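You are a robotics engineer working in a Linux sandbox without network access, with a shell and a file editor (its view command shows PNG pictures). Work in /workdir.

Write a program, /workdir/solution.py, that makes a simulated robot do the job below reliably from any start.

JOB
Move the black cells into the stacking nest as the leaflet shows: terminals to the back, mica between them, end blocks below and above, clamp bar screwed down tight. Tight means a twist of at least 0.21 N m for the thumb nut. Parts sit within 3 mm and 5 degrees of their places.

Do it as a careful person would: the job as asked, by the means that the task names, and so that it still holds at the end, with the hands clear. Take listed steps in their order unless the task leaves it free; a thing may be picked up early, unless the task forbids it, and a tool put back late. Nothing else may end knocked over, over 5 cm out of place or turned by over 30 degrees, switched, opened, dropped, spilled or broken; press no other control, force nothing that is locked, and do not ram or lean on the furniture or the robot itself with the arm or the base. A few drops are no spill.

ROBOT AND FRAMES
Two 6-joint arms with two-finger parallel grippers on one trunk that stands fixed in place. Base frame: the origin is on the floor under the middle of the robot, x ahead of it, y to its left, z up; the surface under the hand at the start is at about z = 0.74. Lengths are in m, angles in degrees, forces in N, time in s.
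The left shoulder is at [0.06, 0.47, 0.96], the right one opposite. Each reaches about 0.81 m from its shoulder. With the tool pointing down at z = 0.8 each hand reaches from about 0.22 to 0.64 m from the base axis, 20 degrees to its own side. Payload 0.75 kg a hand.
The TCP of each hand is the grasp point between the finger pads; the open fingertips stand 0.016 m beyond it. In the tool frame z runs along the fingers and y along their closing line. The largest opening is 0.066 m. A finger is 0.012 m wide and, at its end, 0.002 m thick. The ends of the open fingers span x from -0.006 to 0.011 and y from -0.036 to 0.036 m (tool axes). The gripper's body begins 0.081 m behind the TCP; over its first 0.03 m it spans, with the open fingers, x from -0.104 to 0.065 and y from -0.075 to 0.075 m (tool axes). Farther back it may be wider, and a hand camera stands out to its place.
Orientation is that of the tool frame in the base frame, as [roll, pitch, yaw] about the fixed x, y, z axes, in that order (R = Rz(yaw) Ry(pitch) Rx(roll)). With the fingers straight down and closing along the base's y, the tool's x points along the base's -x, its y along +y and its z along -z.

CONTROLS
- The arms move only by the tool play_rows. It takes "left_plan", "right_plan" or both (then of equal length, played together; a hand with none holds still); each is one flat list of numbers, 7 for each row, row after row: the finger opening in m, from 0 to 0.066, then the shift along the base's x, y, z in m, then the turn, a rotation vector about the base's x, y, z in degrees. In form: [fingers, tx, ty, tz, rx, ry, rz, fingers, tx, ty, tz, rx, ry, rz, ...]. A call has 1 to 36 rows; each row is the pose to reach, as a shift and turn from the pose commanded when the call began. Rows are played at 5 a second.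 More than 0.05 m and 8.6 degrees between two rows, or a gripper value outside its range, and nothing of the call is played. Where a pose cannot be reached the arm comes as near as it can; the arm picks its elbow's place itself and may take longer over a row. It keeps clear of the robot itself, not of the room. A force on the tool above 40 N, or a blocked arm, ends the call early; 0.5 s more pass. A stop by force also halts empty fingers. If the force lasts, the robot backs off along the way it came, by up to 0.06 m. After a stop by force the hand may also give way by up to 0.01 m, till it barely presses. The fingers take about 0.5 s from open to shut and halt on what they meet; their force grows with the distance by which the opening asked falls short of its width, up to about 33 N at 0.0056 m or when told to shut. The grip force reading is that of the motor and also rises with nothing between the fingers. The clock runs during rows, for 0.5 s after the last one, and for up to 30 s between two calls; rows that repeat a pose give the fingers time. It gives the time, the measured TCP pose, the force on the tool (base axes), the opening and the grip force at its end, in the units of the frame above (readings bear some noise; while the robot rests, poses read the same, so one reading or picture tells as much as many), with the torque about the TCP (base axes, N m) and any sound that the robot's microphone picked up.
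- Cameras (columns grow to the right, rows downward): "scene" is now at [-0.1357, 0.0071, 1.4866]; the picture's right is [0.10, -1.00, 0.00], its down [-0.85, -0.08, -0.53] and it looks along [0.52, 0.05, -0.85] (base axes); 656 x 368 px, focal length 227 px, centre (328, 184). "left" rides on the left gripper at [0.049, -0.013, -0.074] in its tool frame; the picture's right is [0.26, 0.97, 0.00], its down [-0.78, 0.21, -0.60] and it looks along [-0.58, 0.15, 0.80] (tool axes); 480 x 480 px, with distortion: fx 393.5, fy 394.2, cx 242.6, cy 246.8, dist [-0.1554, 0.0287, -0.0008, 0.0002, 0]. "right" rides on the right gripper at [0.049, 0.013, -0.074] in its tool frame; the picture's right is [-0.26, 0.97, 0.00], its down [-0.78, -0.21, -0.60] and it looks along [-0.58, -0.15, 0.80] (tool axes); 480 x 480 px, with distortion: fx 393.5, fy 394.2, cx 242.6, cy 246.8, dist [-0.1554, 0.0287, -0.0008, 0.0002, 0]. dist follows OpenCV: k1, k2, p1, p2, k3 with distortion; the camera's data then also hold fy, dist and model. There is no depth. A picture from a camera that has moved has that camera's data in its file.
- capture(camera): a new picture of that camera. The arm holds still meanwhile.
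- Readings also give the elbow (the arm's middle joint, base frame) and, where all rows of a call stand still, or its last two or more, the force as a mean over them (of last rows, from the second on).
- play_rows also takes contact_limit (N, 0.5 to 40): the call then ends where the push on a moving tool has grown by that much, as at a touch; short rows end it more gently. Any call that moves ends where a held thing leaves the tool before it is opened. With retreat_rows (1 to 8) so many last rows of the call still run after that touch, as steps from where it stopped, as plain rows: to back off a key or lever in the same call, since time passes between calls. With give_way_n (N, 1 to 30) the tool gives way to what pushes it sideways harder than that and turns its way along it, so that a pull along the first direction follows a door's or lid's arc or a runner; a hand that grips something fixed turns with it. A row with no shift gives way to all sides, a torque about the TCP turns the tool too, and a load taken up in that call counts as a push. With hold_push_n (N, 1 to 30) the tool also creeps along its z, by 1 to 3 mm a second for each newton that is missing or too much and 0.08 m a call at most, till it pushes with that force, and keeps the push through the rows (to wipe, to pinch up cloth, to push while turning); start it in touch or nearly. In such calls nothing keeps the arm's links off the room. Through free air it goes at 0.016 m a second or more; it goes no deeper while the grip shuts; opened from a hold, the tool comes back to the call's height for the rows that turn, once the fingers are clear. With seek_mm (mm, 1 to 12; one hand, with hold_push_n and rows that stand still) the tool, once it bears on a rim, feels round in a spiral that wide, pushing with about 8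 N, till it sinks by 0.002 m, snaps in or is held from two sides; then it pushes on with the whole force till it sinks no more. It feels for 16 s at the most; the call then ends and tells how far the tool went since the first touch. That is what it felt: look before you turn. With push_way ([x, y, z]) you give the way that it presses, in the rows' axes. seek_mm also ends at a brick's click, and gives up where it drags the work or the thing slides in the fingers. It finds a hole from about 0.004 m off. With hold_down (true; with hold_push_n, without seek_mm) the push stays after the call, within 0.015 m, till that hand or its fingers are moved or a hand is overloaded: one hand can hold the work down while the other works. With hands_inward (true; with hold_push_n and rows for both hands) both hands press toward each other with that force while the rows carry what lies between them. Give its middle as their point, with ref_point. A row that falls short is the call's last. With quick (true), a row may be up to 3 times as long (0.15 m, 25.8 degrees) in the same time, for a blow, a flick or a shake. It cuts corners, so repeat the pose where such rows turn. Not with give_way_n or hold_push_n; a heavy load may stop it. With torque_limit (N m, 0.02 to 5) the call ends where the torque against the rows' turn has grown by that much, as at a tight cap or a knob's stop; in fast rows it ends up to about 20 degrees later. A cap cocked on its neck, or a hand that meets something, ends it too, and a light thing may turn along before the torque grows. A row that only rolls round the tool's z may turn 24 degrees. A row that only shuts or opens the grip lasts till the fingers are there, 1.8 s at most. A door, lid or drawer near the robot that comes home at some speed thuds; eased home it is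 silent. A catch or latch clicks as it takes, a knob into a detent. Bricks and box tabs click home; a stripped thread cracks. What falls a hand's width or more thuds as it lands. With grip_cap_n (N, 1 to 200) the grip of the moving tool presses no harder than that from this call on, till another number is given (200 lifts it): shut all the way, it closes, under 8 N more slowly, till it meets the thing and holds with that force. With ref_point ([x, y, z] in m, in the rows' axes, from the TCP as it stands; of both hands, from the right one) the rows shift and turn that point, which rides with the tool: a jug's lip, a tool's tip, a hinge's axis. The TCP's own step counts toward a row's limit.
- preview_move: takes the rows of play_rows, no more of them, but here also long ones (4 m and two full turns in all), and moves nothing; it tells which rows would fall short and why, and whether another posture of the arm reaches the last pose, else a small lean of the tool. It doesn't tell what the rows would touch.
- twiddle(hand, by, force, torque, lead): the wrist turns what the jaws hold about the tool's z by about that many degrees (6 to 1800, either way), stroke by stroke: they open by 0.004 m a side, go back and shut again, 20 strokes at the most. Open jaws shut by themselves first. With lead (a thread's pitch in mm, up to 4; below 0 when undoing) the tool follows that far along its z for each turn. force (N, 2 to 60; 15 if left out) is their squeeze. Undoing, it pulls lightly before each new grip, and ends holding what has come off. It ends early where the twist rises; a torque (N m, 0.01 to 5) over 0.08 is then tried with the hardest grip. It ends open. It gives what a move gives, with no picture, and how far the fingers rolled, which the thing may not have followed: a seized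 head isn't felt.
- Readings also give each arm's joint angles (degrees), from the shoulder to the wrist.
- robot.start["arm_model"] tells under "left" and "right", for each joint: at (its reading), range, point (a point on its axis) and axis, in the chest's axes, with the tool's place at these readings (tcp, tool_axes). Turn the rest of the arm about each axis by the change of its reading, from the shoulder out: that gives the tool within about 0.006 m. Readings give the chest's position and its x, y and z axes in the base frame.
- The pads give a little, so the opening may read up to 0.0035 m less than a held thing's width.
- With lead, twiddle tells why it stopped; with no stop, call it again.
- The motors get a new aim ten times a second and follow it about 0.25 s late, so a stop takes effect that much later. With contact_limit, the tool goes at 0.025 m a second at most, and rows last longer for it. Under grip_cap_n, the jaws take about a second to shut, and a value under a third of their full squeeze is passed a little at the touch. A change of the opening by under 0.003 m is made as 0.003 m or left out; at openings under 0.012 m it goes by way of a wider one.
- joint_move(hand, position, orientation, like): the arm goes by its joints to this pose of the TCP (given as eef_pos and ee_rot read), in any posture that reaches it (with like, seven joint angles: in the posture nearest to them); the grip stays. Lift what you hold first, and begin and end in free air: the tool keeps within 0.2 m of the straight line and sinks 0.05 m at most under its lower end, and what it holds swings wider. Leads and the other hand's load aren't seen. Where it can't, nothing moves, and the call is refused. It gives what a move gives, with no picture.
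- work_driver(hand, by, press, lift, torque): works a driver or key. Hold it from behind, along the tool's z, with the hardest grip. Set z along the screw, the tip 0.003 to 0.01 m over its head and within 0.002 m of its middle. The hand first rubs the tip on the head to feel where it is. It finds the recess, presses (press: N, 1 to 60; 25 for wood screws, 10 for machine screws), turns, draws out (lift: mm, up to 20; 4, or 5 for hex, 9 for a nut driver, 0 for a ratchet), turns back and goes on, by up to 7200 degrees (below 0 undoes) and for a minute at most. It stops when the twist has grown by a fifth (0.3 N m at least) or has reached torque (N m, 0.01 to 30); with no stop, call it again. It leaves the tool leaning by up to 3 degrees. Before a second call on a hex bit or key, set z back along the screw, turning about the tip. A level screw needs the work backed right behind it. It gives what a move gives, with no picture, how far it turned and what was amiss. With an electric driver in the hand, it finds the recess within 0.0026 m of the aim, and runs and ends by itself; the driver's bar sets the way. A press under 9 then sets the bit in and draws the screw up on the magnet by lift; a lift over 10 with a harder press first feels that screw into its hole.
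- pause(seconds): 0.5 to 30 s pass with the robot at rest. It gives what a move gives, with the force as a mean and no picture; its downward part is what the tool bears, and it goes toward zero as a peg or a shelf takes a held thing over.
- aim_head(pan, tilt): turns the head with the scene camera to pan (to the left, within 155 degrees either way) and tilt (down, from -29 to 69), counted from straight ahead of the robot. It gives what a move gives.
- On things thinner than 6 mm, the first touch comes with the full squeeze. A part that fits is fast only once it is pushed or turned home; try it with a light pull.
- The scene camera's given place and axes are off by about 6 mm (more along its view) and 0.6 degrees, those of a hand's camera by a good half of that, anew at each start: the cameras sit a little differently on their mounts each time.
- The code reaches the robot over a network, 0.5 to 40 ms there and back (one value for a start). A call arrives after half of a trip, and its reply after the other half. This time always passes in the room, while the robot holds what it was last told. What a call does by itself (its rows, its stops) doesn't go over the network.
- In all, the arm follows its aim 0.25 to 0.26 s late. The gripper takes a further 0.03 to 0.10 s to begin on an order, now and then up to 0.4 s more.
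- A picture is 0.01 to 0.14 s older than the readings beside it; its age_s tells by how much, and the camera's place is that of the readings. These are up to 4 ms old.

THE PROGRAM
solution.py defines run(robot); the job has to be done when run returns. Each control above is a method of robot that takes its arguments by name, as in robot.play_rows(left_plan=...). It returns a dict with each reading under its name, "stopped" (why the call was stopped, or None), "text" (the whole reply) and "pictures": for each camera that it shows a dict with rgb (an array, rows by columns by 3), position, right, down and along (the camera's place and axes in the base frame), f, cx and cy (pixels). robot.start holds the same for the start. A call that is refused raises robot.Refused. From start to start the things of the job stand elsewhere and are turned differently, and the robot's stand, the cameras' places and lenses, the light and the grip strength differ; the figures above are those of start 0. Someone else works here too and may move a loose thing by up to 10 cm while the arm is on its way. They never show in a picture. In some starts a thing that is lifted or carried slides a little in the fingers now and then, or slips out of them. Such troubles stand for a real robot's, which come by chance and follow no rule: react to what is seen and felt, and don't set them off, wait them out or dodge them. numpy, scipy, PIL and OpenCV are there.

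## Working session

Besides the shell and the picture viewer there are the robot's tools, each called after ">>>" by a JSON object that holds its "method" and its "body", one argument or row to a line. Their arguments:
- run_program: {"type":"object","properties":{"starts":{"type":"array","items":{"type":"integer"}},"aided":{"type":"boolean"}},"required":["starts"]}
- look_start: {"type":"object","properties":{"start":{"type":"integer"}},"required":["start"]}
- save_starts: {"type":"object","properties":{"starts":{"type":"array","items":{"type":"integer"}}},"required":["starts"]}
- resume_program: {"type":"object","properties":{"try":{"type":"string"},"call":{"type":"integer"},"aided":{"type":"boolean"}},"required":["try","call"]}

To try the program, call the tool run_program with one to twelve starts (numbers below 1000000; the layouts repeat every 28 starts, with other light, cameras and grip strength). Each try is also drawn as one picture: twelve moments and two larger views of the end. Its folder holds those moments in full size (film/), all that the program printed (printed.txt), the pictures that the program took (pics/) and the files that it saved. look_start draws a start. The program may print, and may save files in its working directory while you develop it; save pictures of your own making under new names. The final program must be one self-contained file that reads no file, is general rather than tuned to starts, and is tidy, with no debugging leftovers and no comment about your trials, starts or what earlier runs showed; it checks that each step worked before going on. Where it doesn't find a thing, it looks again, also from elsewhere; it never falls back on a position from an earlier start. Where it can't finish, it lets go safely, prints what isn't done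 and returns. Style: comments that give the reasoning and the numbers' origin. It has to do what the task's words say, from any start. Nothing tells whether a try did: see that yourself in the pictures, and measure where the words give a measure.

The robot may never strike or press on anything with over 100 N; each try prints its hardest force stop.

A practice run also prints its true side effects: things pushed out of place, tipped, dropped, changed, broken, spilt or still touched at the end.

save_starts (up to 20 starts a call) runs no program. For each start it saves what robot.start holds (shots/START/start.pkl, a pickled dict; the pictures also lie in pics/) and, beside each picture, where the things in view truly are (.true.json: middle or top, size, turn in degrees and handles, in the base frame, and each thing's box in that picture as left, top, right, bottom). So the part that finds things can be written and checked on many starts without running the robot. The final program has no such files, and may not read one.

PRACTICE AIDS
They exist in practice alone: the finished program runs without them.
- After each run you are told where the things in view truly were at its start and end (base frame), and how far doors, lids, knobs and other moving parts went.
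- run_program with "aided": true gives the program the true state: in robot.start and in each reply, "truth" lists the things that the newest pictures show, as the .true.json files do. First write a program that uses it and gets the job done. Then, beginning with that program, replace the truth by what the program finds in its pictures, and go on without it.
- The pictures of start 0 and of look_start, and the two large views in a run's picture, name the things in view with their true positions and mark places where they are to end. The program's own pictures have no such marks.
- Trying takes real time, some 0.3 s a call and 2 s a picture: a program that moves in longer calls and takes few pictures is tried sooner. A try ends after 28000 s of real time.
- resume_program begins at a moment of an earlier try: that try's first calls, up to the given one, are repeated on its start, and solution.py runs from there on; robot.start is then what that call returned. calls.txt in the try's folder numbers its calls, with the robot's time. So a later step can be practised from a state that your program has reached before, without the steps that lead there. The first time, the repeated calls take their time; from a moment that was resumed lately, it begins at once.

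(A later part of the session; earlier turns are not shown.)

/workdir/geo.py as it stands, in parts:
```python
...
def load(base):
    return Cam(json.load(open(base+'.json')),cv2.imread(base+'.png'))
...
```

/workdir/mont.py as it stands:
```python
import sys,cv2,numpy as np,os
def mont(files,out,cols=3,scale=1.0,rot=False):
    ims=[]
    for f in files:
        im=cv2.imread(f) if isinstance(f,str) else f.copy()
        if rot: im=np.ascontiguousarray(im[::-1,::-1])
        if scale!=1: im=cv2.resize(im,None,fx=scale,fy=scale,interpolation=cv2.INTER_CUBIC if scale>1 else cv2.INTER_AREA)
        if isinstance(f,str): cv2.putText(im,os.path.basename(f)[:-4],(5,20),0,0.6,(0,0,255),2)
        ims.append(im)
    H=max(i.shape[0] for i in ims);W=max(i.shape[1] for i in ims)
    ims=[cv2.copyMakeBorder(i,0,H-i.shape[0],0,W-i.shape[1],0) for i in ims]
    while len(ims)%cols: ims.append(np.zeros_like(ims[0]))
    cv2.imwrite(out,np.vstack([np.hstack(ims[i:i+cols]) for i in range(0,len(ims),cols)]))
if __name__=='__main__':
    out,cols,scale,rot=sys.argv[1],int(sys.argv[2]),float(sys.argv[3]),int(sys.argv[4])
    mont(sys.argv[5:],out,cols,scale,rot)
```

View /workdir/tmp/a.png

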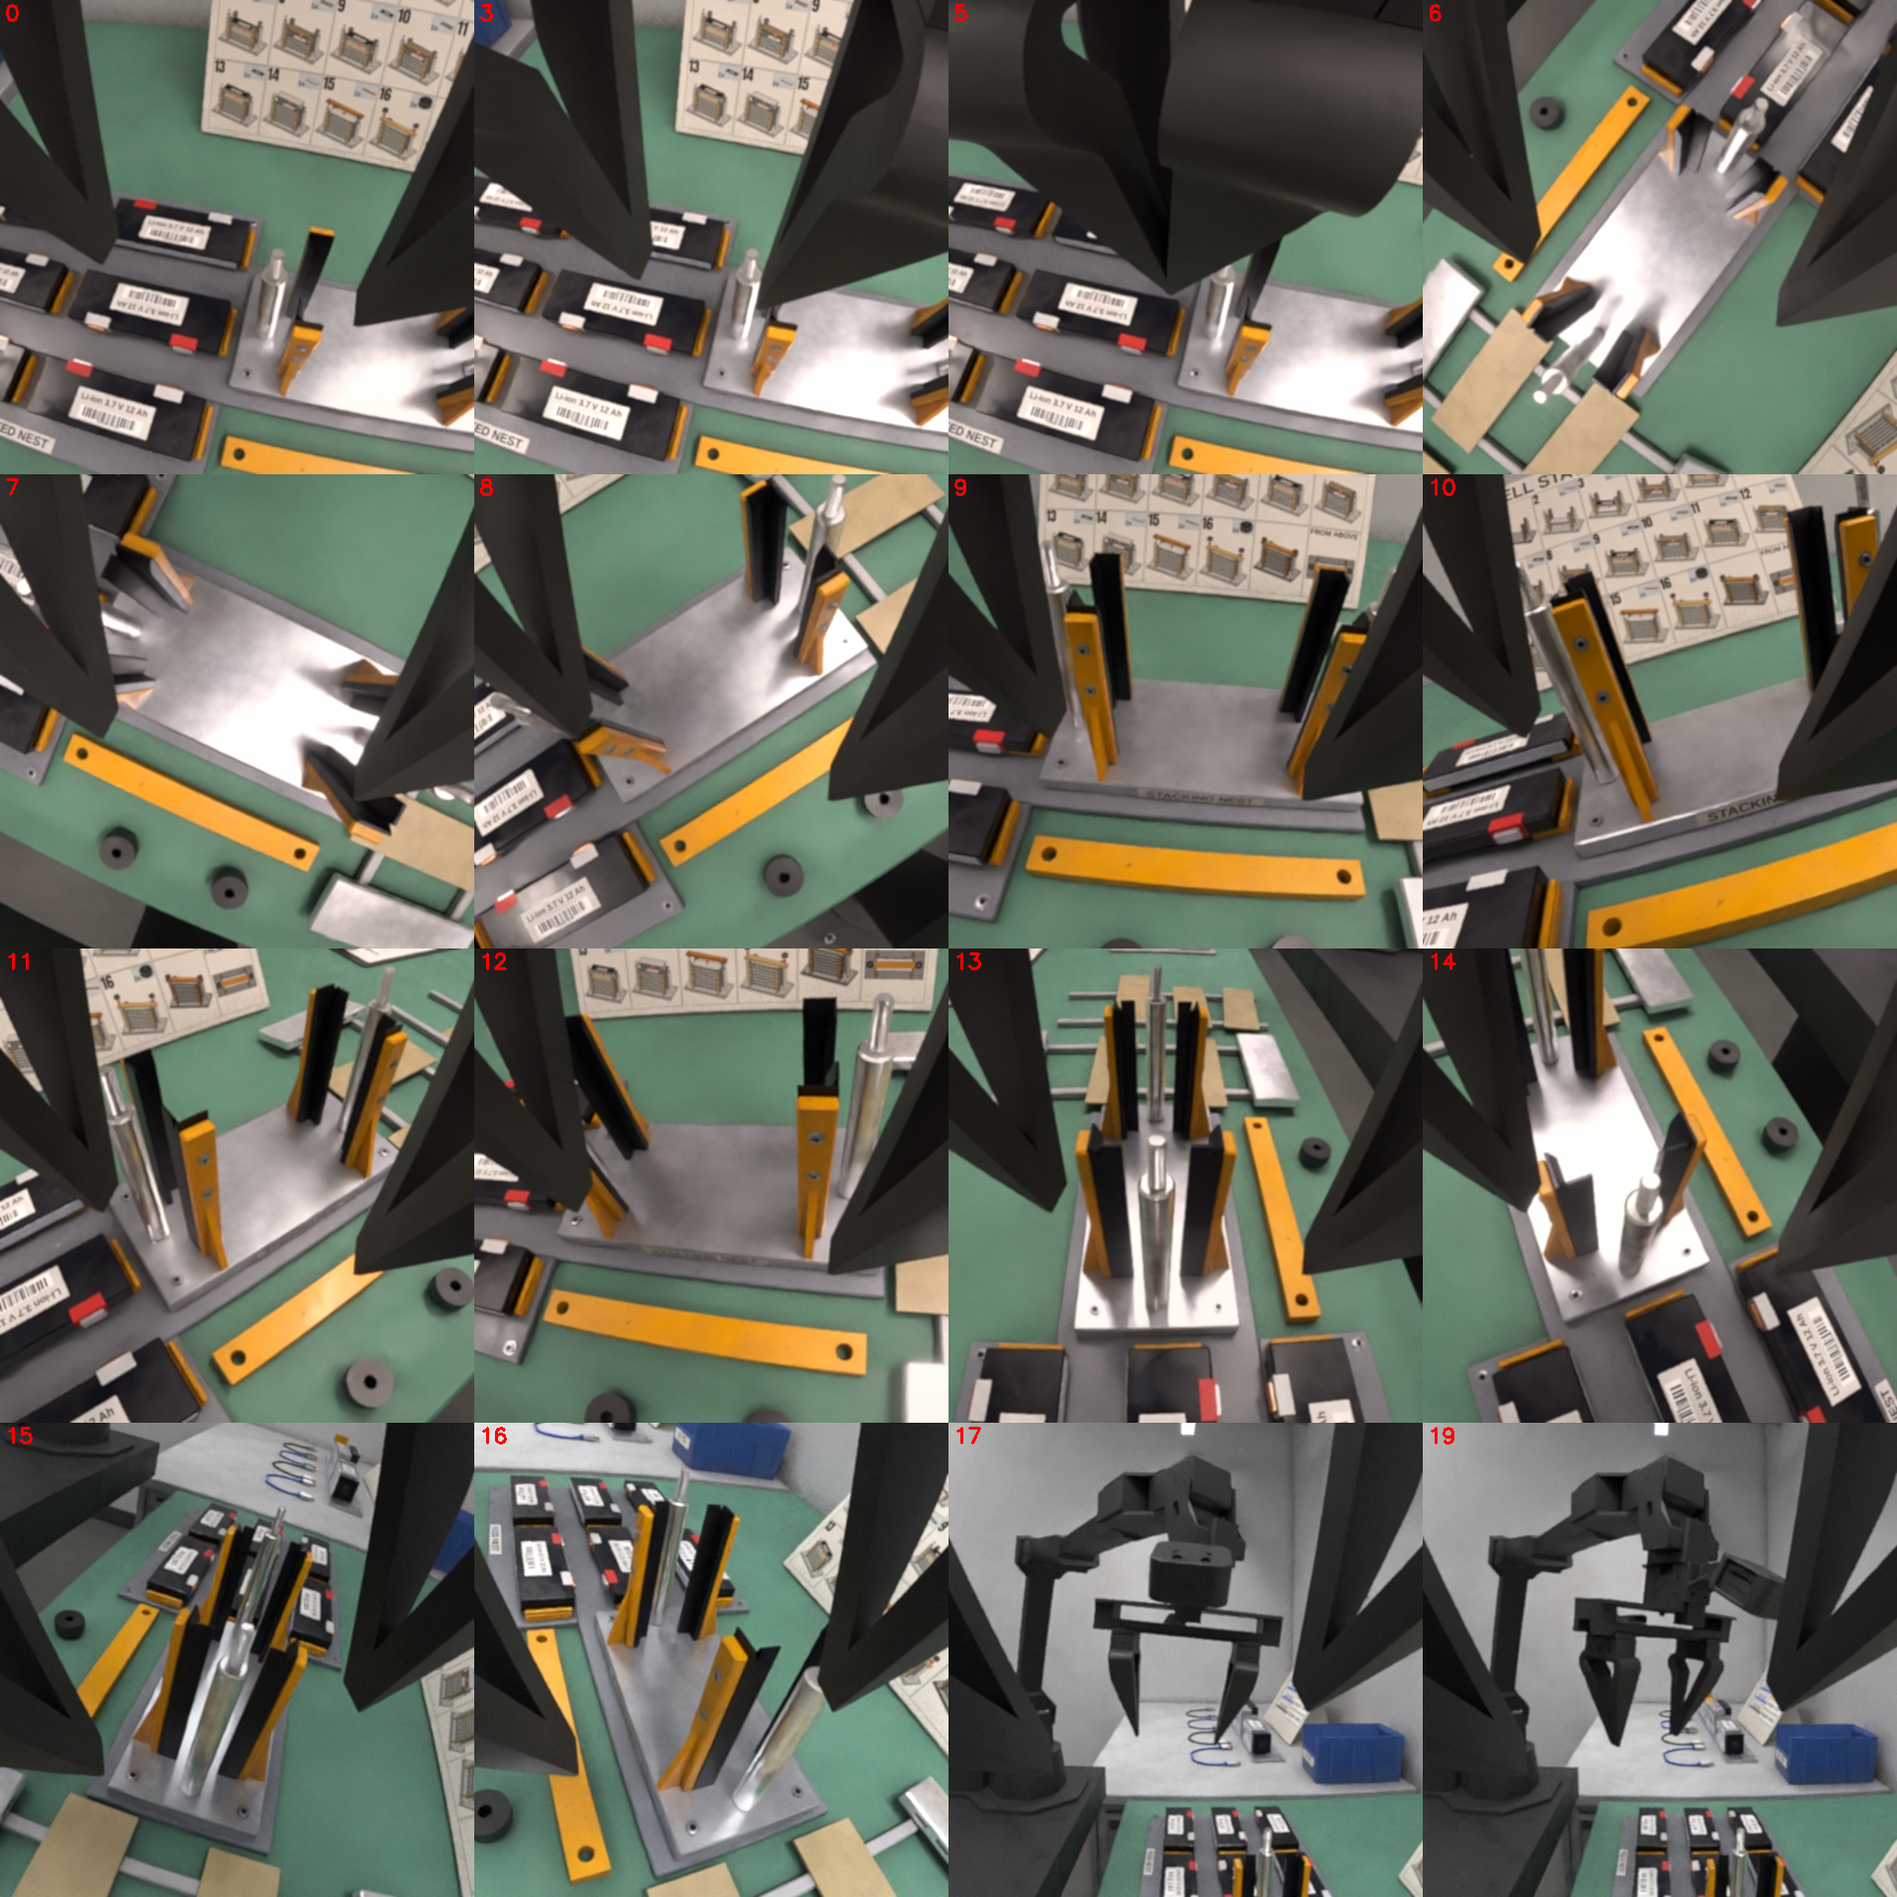

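```bash
cd /workdir; cat > zz.py <<'EOF'
import pickle,cv2,numpy as np
from mont import mont
def crop(a,x0,y0,w,h,sc,gamma=1.0,grid=20,label=''):
    a=a[y0:y0+h,x0:x0+w]
    a=(255*(a/255.)**gamma).astype(np.uint8)
    a=cv2.resize(a,None,fx=sc,fy=sc,interpolation=cv2.INTER_CUBIC)
    if grid:
        for x in range(-(-x0//grid)*grid,x0+w,grid):
            X=int((x-x0+.5)*sc); cv2.line(a,(X,0),(X,8),(0,0,255),1); cv2.putText(a,str(x),(X-12,20),0,0.4,(0,0,255),1)
        for y in range(-(-y0//grid)*grid,y0+h,grid):
            Y=int((y-y0+.5)*sc); cv2.line(a,(0,Y),(8,Y),(0,0,255),1); cv2.putText(a,str(y),(10,Y+4),0,0.4,(0,0,255),1)
    cv2.putText(a,label,(40,45),0,0.8,(255,0,255),2)
    return a
EOF
python3 - <<'EOF'
from zz import *
L=pickle.load(open('runs/005_start13/log.pkl','rb'))
def im(i): return L[i]['pic']['rgb'][::-1,::-1,::-1].copy()
mont([crop(im(13),120,0,200,260,4,0.6),crop(im(14),90,140,200,260,4,0.6)],'tmp/a.png',2)
mont([crop(im(i),120,80,260,260,3,0.5) for i in (17,19,21,23)],'tmp/b.png',2)
EOF
```

```text
(no output)
```

View /workdir/tmp/a.png

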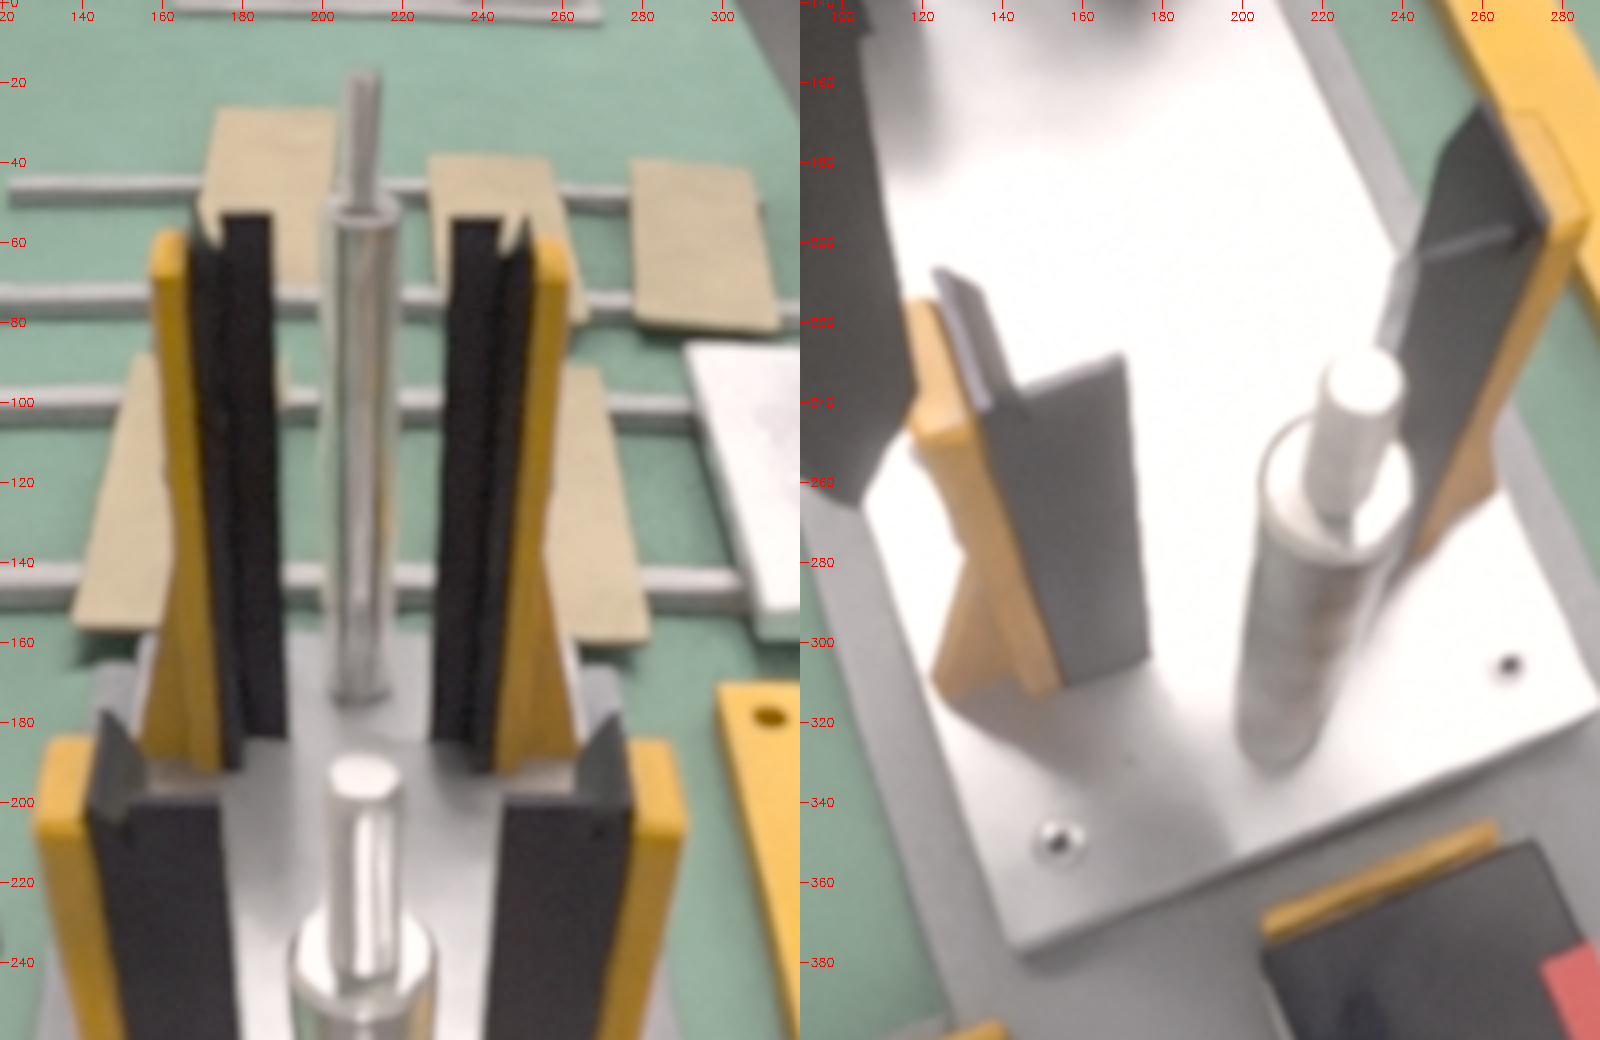

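View /workdir/tmp/b.png

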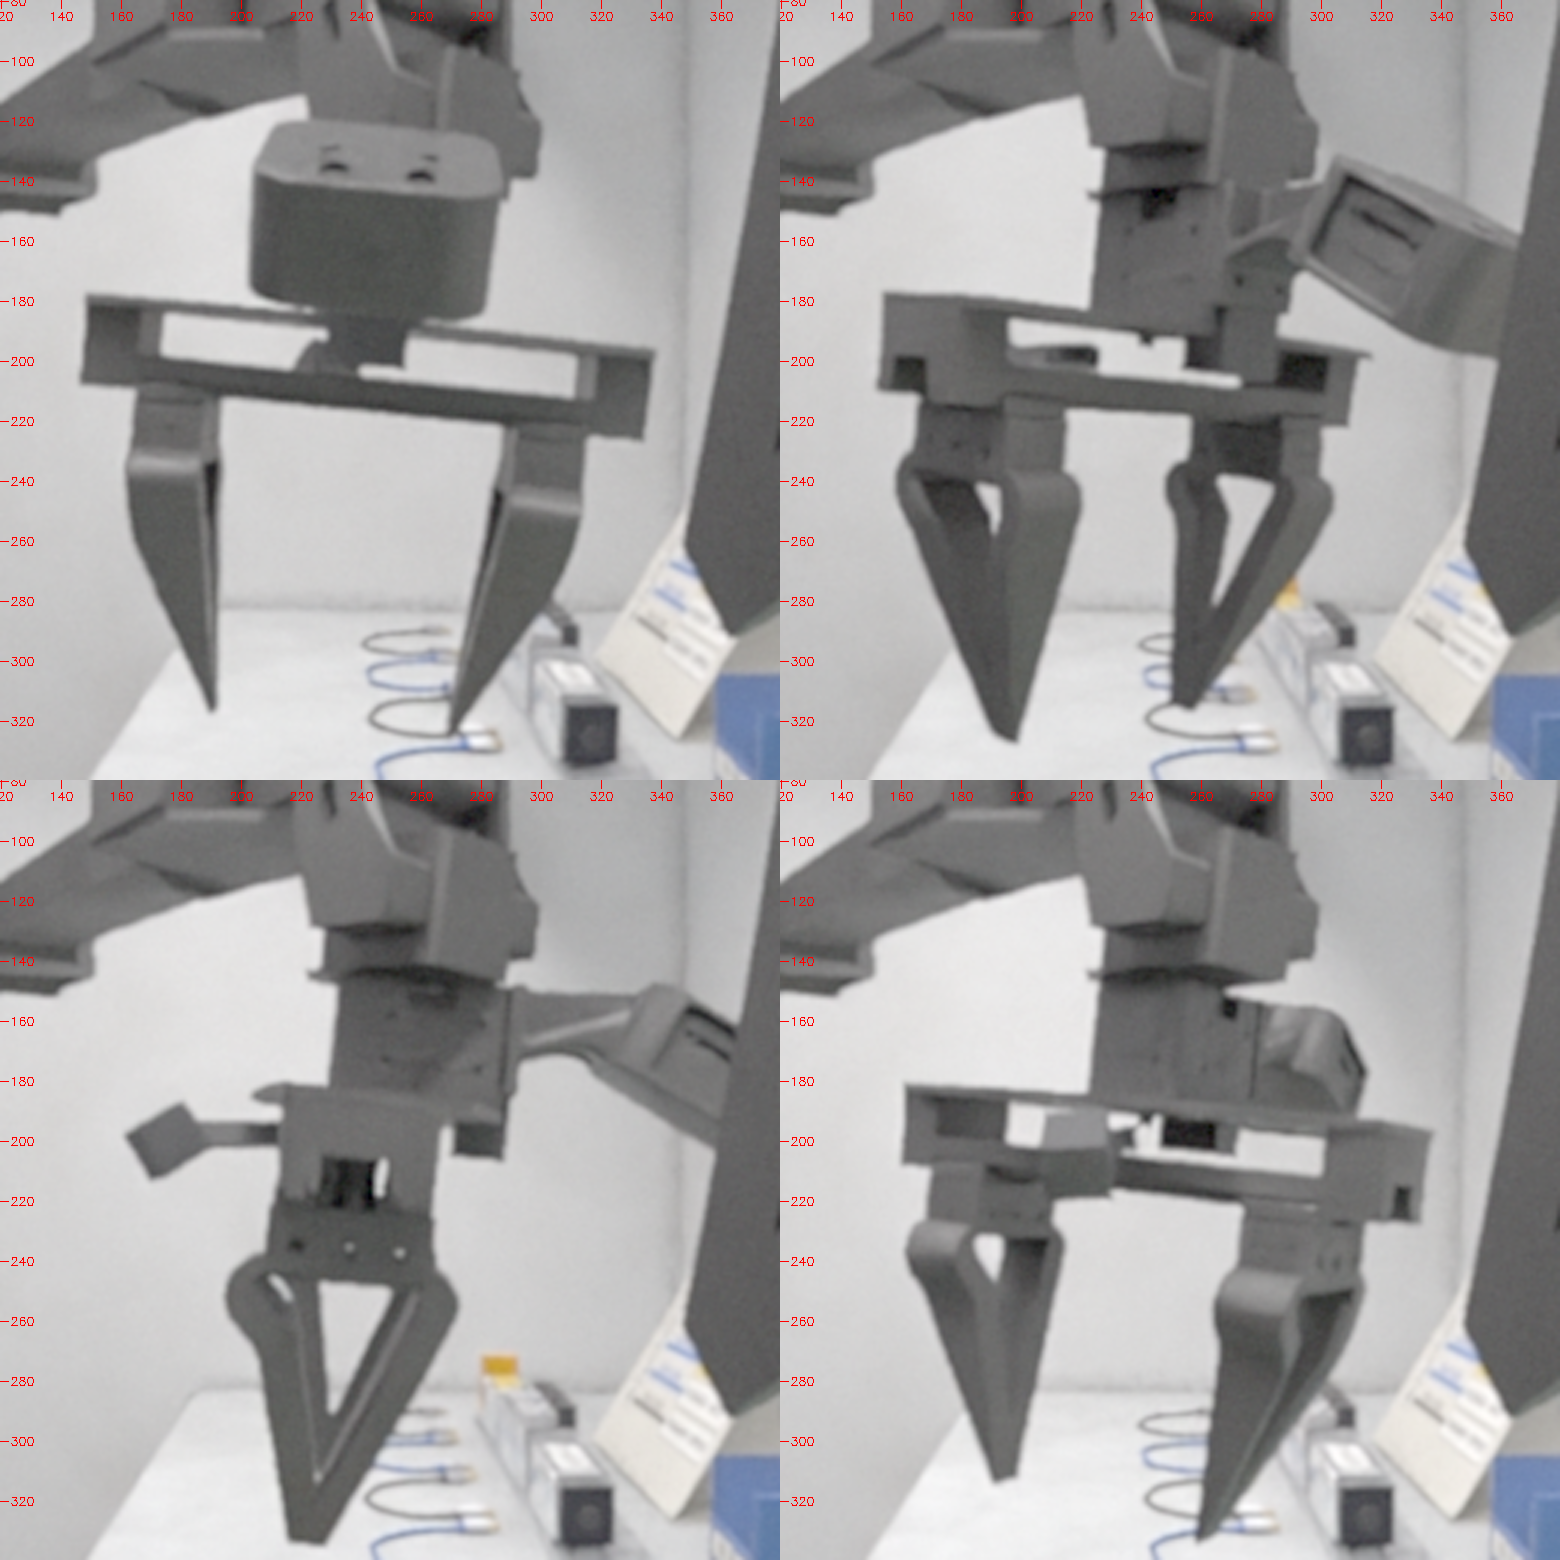

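```bash
cd /workdir; python3 - <<'EOF'
# colour survey: sample materials at truth positions in scene pictures and hand pictures
from geo import *
import pickle
for s in range(0,28,2):
    d=pickle.load(open(f'shots/{s}/start.pkl','rb'))
    out=[]
    for c in ['scene','left','right']:
        a=d['pictures'][c]['rgb'].astype(float); S=a.sum(2)+30
        g=(a[...,1]-(a[...,0]+a[...,2])/2)/S; y=(a[...,0]-a[...,2])/S
        m=(g>0.05)&(y<0.05)&(S>120); o=(y>0.3)
        out.append(f"{c} green {np.median(a[m],0).astype(int)} orange {np.median(a[o],0).astype(int) if o.any() else None}")
    print(s,' | '.join(out))
L=pickle.load(open('runs/005_start13/log.pkl','rb'))
a=L[6]['pic']['rgb'][::-1,::-1]; print(a[380,70],a[250,200],a[120,120],a[400,330],a[120,230],a[50,50])
a=L[15]['pic']['rgb'][::-1,::-1]; print(a[440,70],a[380,150],a[200,70],a[400,380],a[300,250],a[250,30])
EOF
python3 - <<'EOF'
from zz import *
ims=[]
for s in range(0,24):
    d=pickle.load(open(f'shots/{s}/start.pkl','rb'))
    ims.append(d['pictures']['left' if s%2 else 'right']['rgb'][::-1,::-1,::-1].copy())
mont(ims,'tmp/a.png',6,0.6)
EOF
```

```text
0 scene green [115 161 146] orange [183 141  41] | left green [ 83 119 106] orange [162 104  38] | right green [ 97 137 124] orange [219 151  29]
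2 scene green [118 170 146] orange [222 181  45] | left green [104 152 134] orange [214 143  55] | right green [ 99 135 116] orange [211 143  25]
4 scene green [116 170 154] orange [201 167  48] | left green [101 149 136] orange [220 164  44] | right green [ 91 137 128] orange [201 148  27]
6 scene green [ 97 140 125] orange [164 131  32] | left green [ 98 135 115] orange [227 160  43] | right green [ 93 136 119] orange [213 152  29]
8 scene green [101 150 138] orange [174 142  39] | left green [110 157 144] orange [187 102  44] | right green [ 96 138 120] orange [214 152  31]
10 scene green [ 86 120 104] orange [172 119  31] | left green [ 75 108  94] orange [112  64  19] | right green [ 87 125 110] orange [204 142  30]
12 scene green [109 153 137] orange [177 123  36] | left green [ 84 121 105] orange [210 151  45] | right green [ 84 133 125] orange [196 153  43]
14 scene green [106 149 128] orange [187 146  35] | left green [ 88 124 105] orange [207 148  45] | right green [ 76 105  89] orange [172 115  19]
16 scene green [110 160 143] orange [164 122  35] | left green [ 91 131 115] orange [230 166  51] | right green [ 78 114  99] orange [176 123  25]
18 scene green [114 156 129] orange [166 125  33] | left green [ 93 127 103] orange [215 151  41] | right green [113 152 125] orange [234 155  38]
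20 scene green [ 95 124 103] orange [175 129  32] | left green [ 77 106  89] orange [129  70  29] | right green [102 141 118] orange [163 107  32]
22 scene green [104 144 119] orange [158 118  30] | left green [ 86 117  96] orange [185 109  48] | right green [ 83 113  92] orange [191 126  19]
24 scene green [115 160 133] orange [218 176  50] | left green [ 95 130 107] orange [194 132  45] | right green [ 97 140 119] orange [239 172  28]
26 scene green [113 159 143] orange [196 134  49] | left green [ 94 134 116] orange [226 162  46] | right green [ 91 122 102] orange [199 132  28]
[217 184 146] [254 255 253] [84 78 76] [107 140 118] [ 93 119  98] [33 30 29]
[146 130 100] [110 110 111] [25 24 26] [ 94 132 113] [19 20 19] [13 14 12]
```

View /workdir/tmp/a.png

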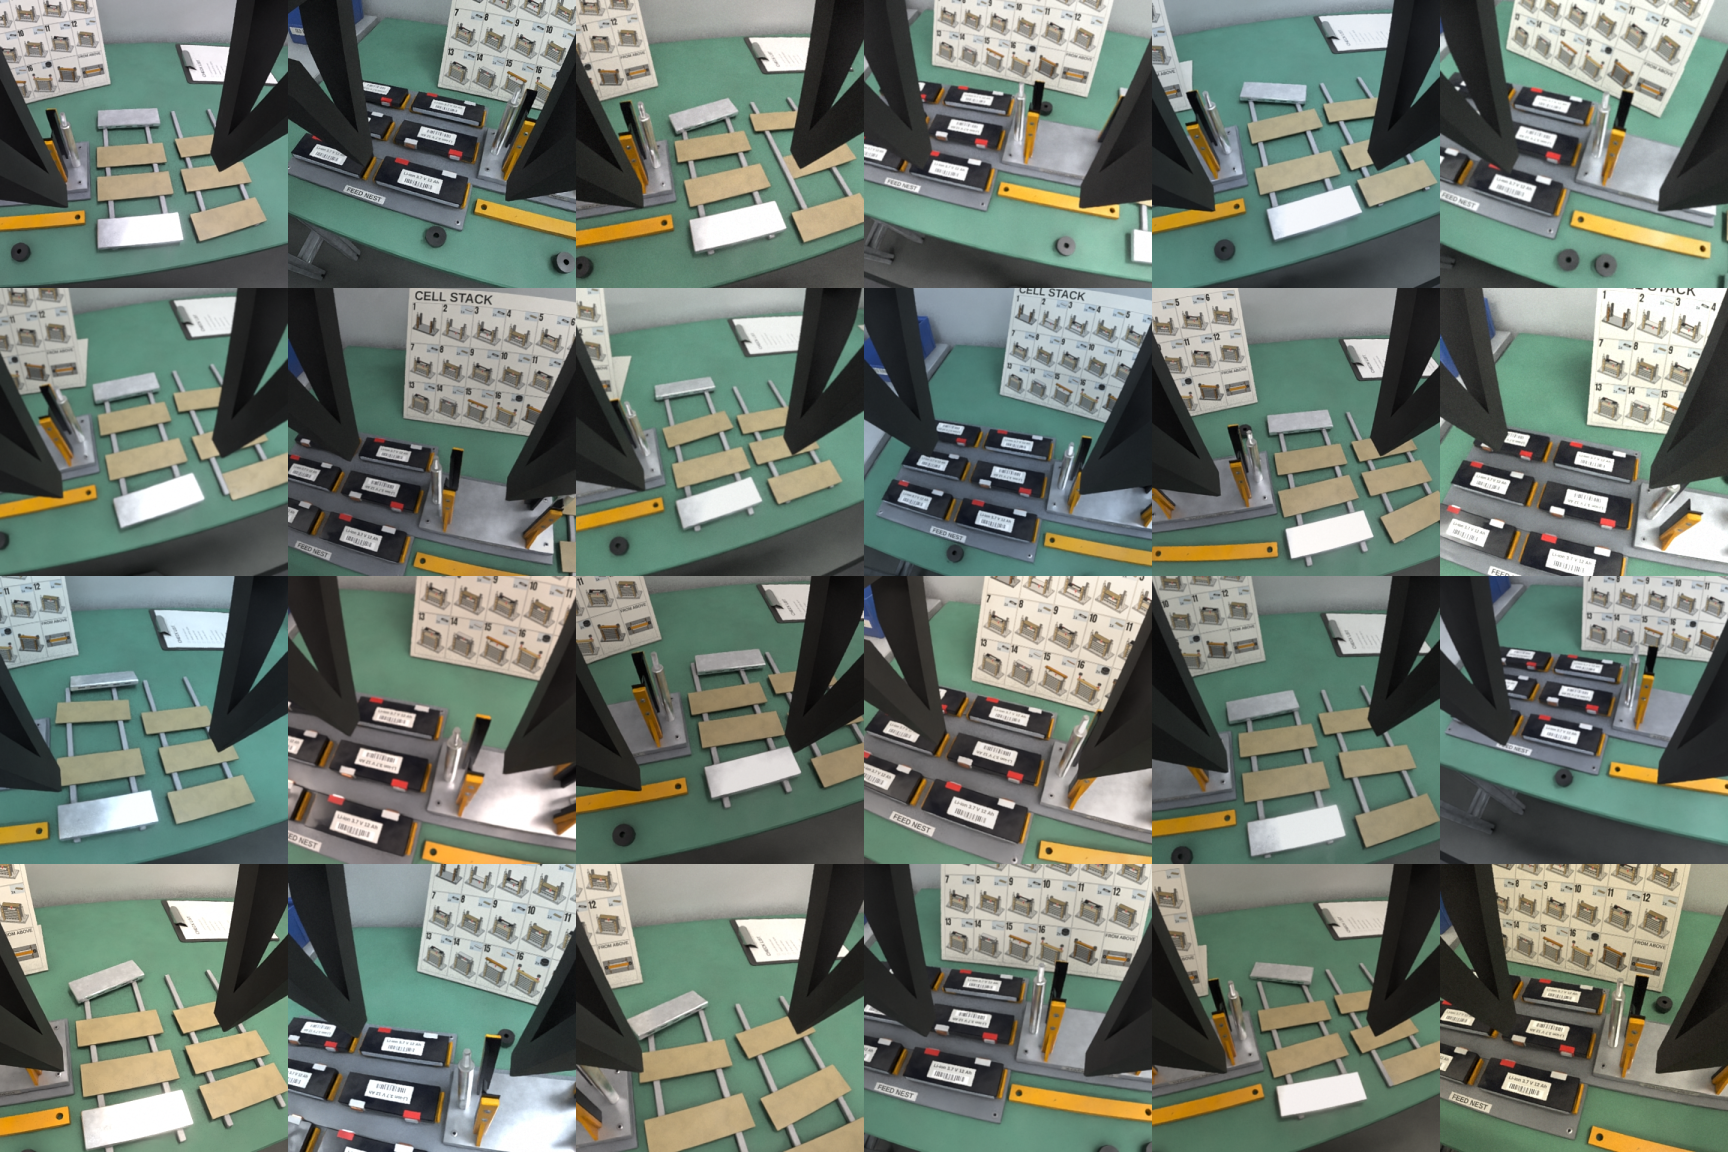

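```bash
mkdir -p /workdir/src; cd /workdir; cat > src/a_head.py <<'EOF'
"""Stack six cells with mica and end blocks in the stacking nest and clamp them."""
import itertools

import cv2
import numpy as np
from scipy.spatial import ConvexHull
from scipy.spatial.transform import Rotation

# ---------------------------------------------------------------------------
# Poses are 4 x 4 matrices. Lengths are in m, angles in degrees.
# ---------------------------------------------------------------------------
MM = 0.001


def pose(p=(0, 0, 0), R=None):
    T = np.eye(4)
    T[:3, 3] = p
    if R is not None:
        T[:3, :3] = R
    return T


def shift(x=0.0, y=0.0, z=0.0):
    return pose((x, y, z))


def turn(axis, degrees):
    c, s = np.cos(np.radians(degrees)), np.sin(np.radians(degrees))
    i, j = {"x": (1, 2), "y": (2, 0), "z": (0, 1)}[axis]
    T = np.eye(4)
    T[i, i], T[i, j], T[j, i], T[j, j] = c, -s, s, c
    return T


def inv(T):
    return pose(-T[:3, :3].T @ T[:3, 3], T[:3, :3].T)


def apply(T, points):
    return np.asarray(points, float) @ T[:3, :3].T + T[:3, 3]


def nudged(T, step):
    """T shifted by step[:3] and turned about its own origin by step[3:] (rad, outer axes)."""
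    return pose(T[:3, 3] + step[:3], cv2.Rodrigues(np.array(step[3:], float))[0] @ T[:3, :3])


def between(A, B):
    """The step for which nudged(A, step) is B."""
    return np.r_[B[:3, 3] - A[:3, 3], Rotation.from_matrix(B[:3, :3] @ A[:3, :3].T).as_rotvec()]


def heading(T):
    return np.degrees(np.arctan2(T[1, 0], T[0, 0]))


def wrap(degrees, period=360.0):
    return (degrees + period / 2) % period - period / 2


def spread(mm, degrees):
    """Standard deviations of a pose, as a step."""
    return np.r_[np.broadcast_to(mm, 3) * MM, np.radians(np.broadcast_to(degrees, 3))]
EOF
cat > src/c_vision.py <<'EOF'


# ---------------------------------------------------------------------------
# Seeing: the known shapes are drawn into a picture and moved until their
# outlines lie on the picture's edges.
# ---------------------------------------------------------------------------
# Colour of each stuff as (log brightness, red against green, green against
# blue), see Picture.colour, and how much its brightness varies with the gloss.
STUFFS = {
    "unknown": ((5.0, 0.0, 0.0), 9.0),
    "green": ((4.94, -0.90, 0.18), 0.20),
    "orange": ((5.04, 0.95, 1.60), 0.30),
    "tan": ((5.25, 0.42, 0.36), 0.20),
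    "black": ((3.95, 0.00, 0.00), 0.35),
    "finger": ((3.85, 0.00, 0.05), 0.20),
    "grey": ((4.80, 0.00, -0.06), 0.15),
    "metal": ((5.25, 0.00, -0.05), 0.30),
    "white": ((5.45, 0.00, 0.00), 0.15),
    "red": ((4.85, 2.90, 0.00), 0.25),
}
STUFF = {name: i for i, name in enumerate(STUFFS)}
COLOUR = np.array([c for c, _ in STUFFS.values()])
COLOUR_SD = np.array([(sd, 0.15 + sd * (sd > 1), 0.15 + sd * (sd > 1)) for _, sd in STUFFS.values()])


class Solid:
    """The convex hull of some points, of one stuff."""

    def __init__(self, points, stuff, outline=True):
        self.points = np.array(points, float)
        self.stuff = STUFF[stuff]
        self.outline = outline          # False: it only hides what is behind it
        hull = ConvexHull(self.points)
        _, first, face = np.unique(np.round(hull.equations, 5) + 0.0, axis=0, return_index=True,
                                   return_inverse=True)
        self.planes = hull.equations[first]
        edges = [(*np.delete(corners, k), face[i], face[j])
                 for i, corners in enumerate(hull.simplices)
                 for k, j in enumerate(hull.neighbors[i]) if i < j and face[i] != face[j]]
        self.edges = np.array(edges)


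def box(x, y, z, stuff, outline=True):
    """A box from ranges in mm."""
    return Solid(np.array(list(itertools.product(x, y, z))) * MM, stuff, outline)


def cylinder(x, y, radius, z, stuff, outline=True, sides=24):
    """An upright cylinder, in mm."""
    a = np.arange(sides) * 2 * np.pi / sides
    return Solid([(MM * (x + radius * np.cos(t)), MM * (y + radius * np.sin(t)), MM * h) for t in a for h in z],
                 stuff, outline)


class Thing:
    """Solids at a pose. With a spread the pose is fitted, else it is taken as known.

    The pose of a thing that rides with the camera is in the tool's frame."""

    def __init__(self, solids, T, sd=None, rides=False):
        self.solids, self.T, self.sd, self.rides = solids, T, sd, rides
        self.expected = T
        self.seen = self.matched = 0    # outline points in view, and those found on an edge
        self.fit_sd = None


class Picture:
    """A camera's picture, freed of its distortion."""

    def __init__(self, data):
        rgb = np.ascontiguousarray(data["rgb"])
        self.f, self.centre = data["f"], np.array([data["cx"], data["cy"]], float)
        self.valid = np.ones(rgb.shape[:2], bool)
        if "dist" in data:
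            rim = 24                    # px that the corners move out
            K = np.array([[self.f, 0, data["cx"]], [0, data["fy"], data["cy"]], [0, 0, 1]])
            self.centre += rim
            flat = np.array([[self.f, 0, self.centre[0]], [0, self.f, self.centre[1]], [0, 0, 1]])
            size = (rgb.shape[1] + 2 * rim, rgb.shape[0] + 2 * rim)
            mx, my = cv2.initUndistortRectifyMap(K, np.array(data["dist"], float), None, flat, size, cv2.CV_32FC1)
            self.valid = (mx > 1) & (my > 1) & (mx < rgb.shape[1] - 2) & (my < rgb.shape[0] - 2)
            rgb = cv2.remap(rgb, mx, my, cv2.INTER_CUBIC, borderMode=cv2.BORDER_REPLICATE)
        self.rgb = rgb.astype(np.float32)
        self.size = np.array(rgb.shape[1::-1])
        R, G, B = cv2.split(cv2.GaussianBlur(self.rgb, (0, 0), 0.7))
        self.colour = cv2.merge([np.log((R + G + B) / 3 + 25), 6 * (R - G) / (R + G + 40), 3 * (G - B) / (G + B + 40)])
        u, _, vt = np.linalg.svd(np.array([data["right"], data["down"], data["along"]], float).T)
        self.T = pose(data["position"], u @ vt)

    def pixel(self, X):
        return X[..., :2] / np.maximum(X[..., 2:], 1e-3) * self.f + self.centre

    def ray(self, uv):
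        uv = np.asarray(uv, float)
        return np.concatenate([(uv - self.centre) / self.f, np.ones(uv.shape[:-1] + (1,))], -1)

    def inside(self, uv):
        i = np.clip(np.round(uv), 0, self.size - 1).astype(int)
        return ((uv > 1) & (uv < self.size - 2)).all(-1) & self.valid[i[..., 1], i[..., 0]]


def pick(image, uv):
    """The image's values at rows of points."""
    return cv2.remap(image, np.asarray(uv, np.float32), None, cv2.INTER_LINEAR, borderMode=cv2.BORDER_REPLICATE)


class View:
    """Things before a camera. tool is the pose that carries the camera, mount the camera's pose on it."""

    NEAR = 0.02                         # nothing is drawn nearer to the camera than this

    def __init__(self, picture, things, tool, mount, sd):
        self.picture, self.things, self.tool, self.mount, self.sd = picture, things, tool, mount, sd
        self.expected = tool
        self.fit_sd = None

    def relative(self, thing):
        return inv(self.mount) @ (thing.T if thing.rides else inv(self.tool) @ thing.T)

    def cast(self, uv):
        """Depth, stuff and thing (-1 for none) that the rays through these pixels meet first."""
        rays = self.picture.ray(uv)
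        depth, stuff, owner = np.full(len(uv), 9.0), np.zeros(len(uv), int), np.full(len(uv), -1)
        for n, thing in enumerate(self.things):
            T = self.relative(thing)
            eye = inv(T)[:3, 3]
            for solid in thing.solids:
                X = apply(T, solid.points)
                if X[:, 2].max() < self.NEAR:
                    continue
                some = np.arange(len(uv))
                if X[:, 2].min() > 0.002:
                    corners = self.picture.pixel(X)
                    lo, hi = corners.min(0), corners.max(0)
                    some = np.flatnonzero((uv[:, 0] > lo[0]) & (uv[:, 0] < hi[0])
                                          & (uv[:, 1] > lo[1]) & (uv[:, 1] < hi[1]))
                    if not len(some):
                        continue
                rate = rays[some] @ (T[:3, :3] @ solid.planes[:, :3].T) + 1e-12
                t = -(solid.planes[:, :3] @ eye + solid.planes[:, 3]) / rate
                enter, leave = np.where(rate < 0, t, 0).max(1), np.where(rate > 0, t, 9).min(1)
                hit = (enter < leave) & (enter < depth[some])
                depth[some[hit]], stuff[some[hit]], owner[some[hit]] = enter[hit], solid.stuff, n
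        return depth, stuff, owner

    def outlines(self, step=5.0, clear=2.5):
        """Points every step px along the visible borders between stuffs that differ clearly."""
        pic, ends, who = self.picture, [], []
        for n, thing in enumerate(self.things):
            T = self.relative(thing)
            eye = inv(T)[:3, 3]
            for k, solid in enumerate(thing.solids):
                if solid.outline:
                    facing = solid.planes[:, :3] @ eye + solid.planes[:, 3] > 0
                    e = np.flatnonzero(facing[solid.edges[:, 2]] | facing[solid.edges[:, 3]])
                    ends.append(apply(T, solid.points)[solid.edges[e, :2]])
                    who.append(np.c_[np.full(len(e), n), np.full(len(e), k), e])
        ends, who = np.concatenate(ends), np.concatenate(who)
        # Cut each edge to the part that is in view.
        lo, hi = np.zeros(len(ends)), np.ones(len(ends))
        left, right = pic.ray([[0, 0], pic.size])
        for normal, offset in (((0, 0, 1), self.NEAR), ((1, 0, -left[0]), 0), ((-1, 0, right[0]), 0),
                               ((0, 1, -left[1]), 0), ((0, -1, right[1]), 0)):
            a, b = (ends @ np.array(normal, float) - offset).T
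            t = a / (a - b + 1e-12)
            lo, hi = np.where(a < 0, np.maximum(lo, np.where(b < 0, 2, t)), lo), np.where(b < 0, np.minimum(hi, t), hi)
        keep = lo < hi
        ends, who, lo, hi = ends[keep], who[keep], lo[keep, None], hi[keep, None]
        A, B = (ends[:, 0] + t * (ends[:, 1] - ends[:, 0]) for t in (lo, hi))
        along = pic.pixel(B) - pic.pixel(A)
        length = np.linalg.norm(along, axis=1) + 1e-9
        count = (length / step + 0.6).astype(int)
        i = np.repeat(np.arange(len(A)), count)
        s = (np.arange(len(i)) - np.repeat(np.cumsum(count) - count, count) + 0.5) / count[i]
        t = (s / B[i, 2] / (s / B[i, 2] + (1 - s) / A[i, 2]))[:, None]
        X, who = A[i] + t * (B[i] - A[i]), who[i]
        uv, normal = pic.pixel(X), (along[:, ::-1] * (1, -1) / length[:, None])[i]
        # A border counts where this edge makes it and both stuffs reach on for some pixels.
        offsets = np.array([0.15, -0.15, clear, -clear])[:, None, None]
        depth, stuff, owner = (v.reshape(4, -1) for v in self.cast((uv + offsets * normal).reshape(-1, 2)))
        nearest = depth[:2].min(0)
        mean, var = COLOUR[stuff[0]] - COLOUR[stuff[1]], COLOUR_SD[stuff[0]] ** 2 + COLOUR_SD[stuff[1]] ** 2
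        contrast = (mean ** 2 / var).sum(1)
        mine = np.where(depth[0] < depth[1], owner[0], owner[1]) == who[:, 0]
        good = ((abs(nearest - X[:, 2]) < 1.2 * MM) & mine & (stuff[0] == stuff[2]) & (stuff[1] == stuff[3])
                & (contrast > 1.5) & pic.inside(uv + 3 * normal) & pic.inside(uv - 3 * normal))
        # Points whose edge is a rim of a hider's have no say.
        poses = np.array([inv(self.relative(thing)) for thing in self.things])[who[good, 0]]
        return {"local": np.einsum("nij,nj->ni", poses[:, :3, :3], X[good]) + poses[:, :3, 3],
                "thing": who[good, 0], "edge": who[good, 1:], "uv": uv[good], "normal": normal[good],
                "probe": (mean / var / np.maximum(contrast, 1e-9)[:, None])[good],
                "stuffs": stuff[:2, good].T}

    def find_edges(self, marks, reach):
        """For each outline point: where across it the expected change of colour is, and how sure that is."""
        pic = self.picture
        s = np.arange(-reach - 3, reach + 3.1)
        line = marks["uv"][:, None] + s[:, None] * marks["normal"][:, None]
        level = np.einsum("nsc,nc->ns", pick(pic.colour, line), marks["probe"])
        jump = (level[:, 5:-1] - level[:, 1:-5] + 2 * (level[:, 4:-2] - level[:, 2:-4])) / 2.4
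        peak = np.ones(jump.shape, bool)
        peak[:, 1:] &= jump[:, 1:] >= jump[:, :-1]
        peak[:, :-1] &= jump[:, :-1] >= jump[:, 1:]
        merit = np.minimum(jump, 0.9) * np.exp(-0.5 * (s[3:-3] / (0.9 * reach)) ** 2) * peak * pic.inside(line[:, 3:-3])
        best = merit.argmax(1)
        sure = np.clip((jump[np.arange(len(best)), best] - 0.2) / 0.3, 0, 1) * (merit.max(1) > 0)
        # To a fraction of a pixel: the share of either side's colour on a short line across the edge.
        across = s[3:-3][best][:, None] + np.linspace(-2.5, 2.5, 11)
        rgb = pick(pic.rgb, marks["uv"][:, None] + across[..., None] * marks["normal"][:, None])
        slope = np.einsum("nsc,nc->ns", np.diff(rgb, axis=1), rgb[:, -1] - rgb[:, 0])
        slope = np.maximum(slope - 0.3 * slope.max(1, keepdims=True), 0) + 1e-9
        found = (slope * (across[:, 1:] - 0.25)).sum(1) / slope.sum(1)
        return marks["uv"] + found[:, None] * marks["normal"], sure

    def residuals(self, marks, target, free):
        """Distances (px) of the outline points from their edges, and their slopes by all free poses."""
        res, J = np.zeros(len(target)), np.zeros((len(target), 6 + 6 * len(free)))
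        for n in np.unique(marks["thing"]):
            thing, m = self.things[n], marks["thing"] == n
            camera = self.mount if thing.rides else self.tool @ self.mount
            P = apply(thing.T, marks["local"][m])
            X, normal = apply(inv(camera), P), marks["normal"][m]
            res[m] = ((self.picture.pixel(X) - target[m]) * normal).sum(1)
            g = np.c_[normal, -(normal * X[:, :2]).sum(1) / X[:, 2]] * (self.picture.f / X[:, 2:]) @ camera[:3, :3].T
            if not thing.rides:
                J[m, :6] = -np.c_[g, np.cross(P - self.tool[:3, 3], g)]
            if n in free:
                k = 6 + 6 * free.index(n)
                J[m, k:k + 6] = np.c_[g, np.cross(P - thing.T[:3, 3], g)]
        return res, J

    def fit(self, reaches=(12, 8, 5, 3, 3)):
        """Move the tool and the free things until the outlines lie on the edges."""
        free = [n for n, thing in enumerate(self.things) if thing.sd is not None]
        sd = np.concatenate([self.sd] + [self.things[n].sd for n in free])
        H = np.diag(sd ** -2.0)
        for reach in reaches:
            marks = self.outlines()
            if not len(marks["uv"]):
                break
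            target, sure = self.find_edges(marks, reach)
            for scale in (0.6 * reach, 0.35 * reach, 0.25 * reach):
                res, J = self.residuals(marks, target, free)
                # Neighbouring points err together, so each counts as if it were good to 1.5 px only.
                weight = sure / (1 + (res / scale) ** 2) ** 2 / max(1.5, 0.4 * reach) ** 2
                off = np.concatenate([between(self.expected, self.tool)]
                                     + [between(self.things[n].expected, self.things[n].T) for n in free])
                H = J.T @ (weight[:, None] * J) + np.diag(sd ** -2.0)
                step = -np.linalg.solve(H, J.T @ (weight * res) + off / sd ** 2)
                self.tool = nudged(self.tool, step[:6])
                for k, n in enumerate(free):
                    self.things[n].T = nudged(self.things[n].T, step[6 + 6 * k:12 + 6 * k])
            on_edge = (abs(self.residuals(marks, target, free)[0]) < 1.5) & (sure > 0.3)
            self.marks, self.on_edge = marks, on_edge
            for n, thing in enumerate(self.things):
                thing.seen, thing.matched = (marks["thing"] == n).sum(), on_edge[marks["thing"] == n].sum()
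        self.covariance = np.linalg.inv(H)
        left = np.sqrt(np.diag(self.covariance))
        self.fit_sd = left[:6]
        for k, n in enumerate(free):
            self.things[n].fit_sd = left[6 + 6 * k:12 + 6 * k]
        return self

    def best_shift(self, marks, reach, rolls, width):
        """The roll (degrees) and shift (px) in the picture that lay the outline points best on their edges."""
        soft = cv2.GaussianBlur(self.picture.colour, (0, 0), 0.5 * width)
        line = np.arange(-int(reach / width), int(reach / width) + 0.1) * width
        shifts = np.stack(np.meshgrid(line, line), -1).reshape(-1, 2)
        middle = marks["uv"].mean(0)
        best = (-np.inf, 0.0, np.zeros(2), middle)
        for roll in rolls:
            uv = (marks["uv"] - middle) @ turn("z", roll)[:2, :2].T + middle
            uv = uv[:, None] + shifts
            side = width * marks["normal"][:, None]
            jump = np.einsum("nsc,nc->ns", pick(soft, uv + side) - pick(soft, uv - side), marks["probe"])
            merit = np.clip(jump, -0.3, 0.7).mean(0) - 0.03 * (shifts ** 2).sum(1) / reach ** 2
            if merit.max() > best[0]:
                best = (merit.max(), roll, shifts[merit.argmax()], middle)
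        return best

    def search(self, reach, rolls=(0,), thing=None, width=3.0):
        """A coarse search that brings the tool, or else one thing, near enough for fit."""
        marks = self.outlines(step=10.0)
        index = [n for n, other in enumerate(self.things) if (other is thing if thing else not other.rides)]
        chosen = np.flatnonzero(np.isin(marks["thing"], index))
        if len(chosen) < 8:
            return 0.0
        marks = {key: value[chosen[::1 + len(chosen) // 400]] for key, value in marks.items()}
        merit, roll, move, middle = self.best_shift(marks, reach, rolls, width)
        target = (marks["uv"] - middle) @ turn("z", roll)[:2, :2].T + middle + move
        free, sd = (index, thing.sd) if thing else ([], self.sd)
        for _ in range(3):
            parts = [self.residuals({**marks, "normal": np.tile(axis, (len(target), 1))}, target, free)
                     for axis in np.eye(2)]
            res, J = np.concatenate([p[0] for p in parts]), np.concatenate([p[1] for p in parts])[:, -6:]
            off = between(thing.expected, thing.T) if thing else between(self.expected, self.tool)
            weight = 1 / len(target)
            step = -np.linalg.solve(weight * J.T @ J + np.diag(sd ** -2.0), weight * J.T @ res + off / sd ** 2)
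            if thing:
                thing.T = nudged(thing.T, step)
            else:
                self.tool = nudged(self.tool, step)
        return merit
EOF
python3 - <<'EOF'
from zz import *
L=pickle.load(open('runs/005_start13/log.pkl','rb'))
def im(i): return L[i]['pic']['rgb'][::-1,::-1,::-1].copy()
L0=pickle.load(open('runs/004_start0/log.pkl','rb'))
a=cv2.imread('runs/004_start0/pics/044_left.png')[::-1,::-1].copy()
b=cv2.imread('runs/004_start0/pics/037_left.png')[::-1,::-1].copy()
mont([crop(im(10),0,220,260,260,3,0.6),crop(a,0,0,480,390,2,0.6,0),crop(b,100,100,380,380,2,0.6,0),crop(im(13),0,220,480,260,2,0.6,0)],'tmp/a.png',2)
EOF
```

```text
(no output)
```

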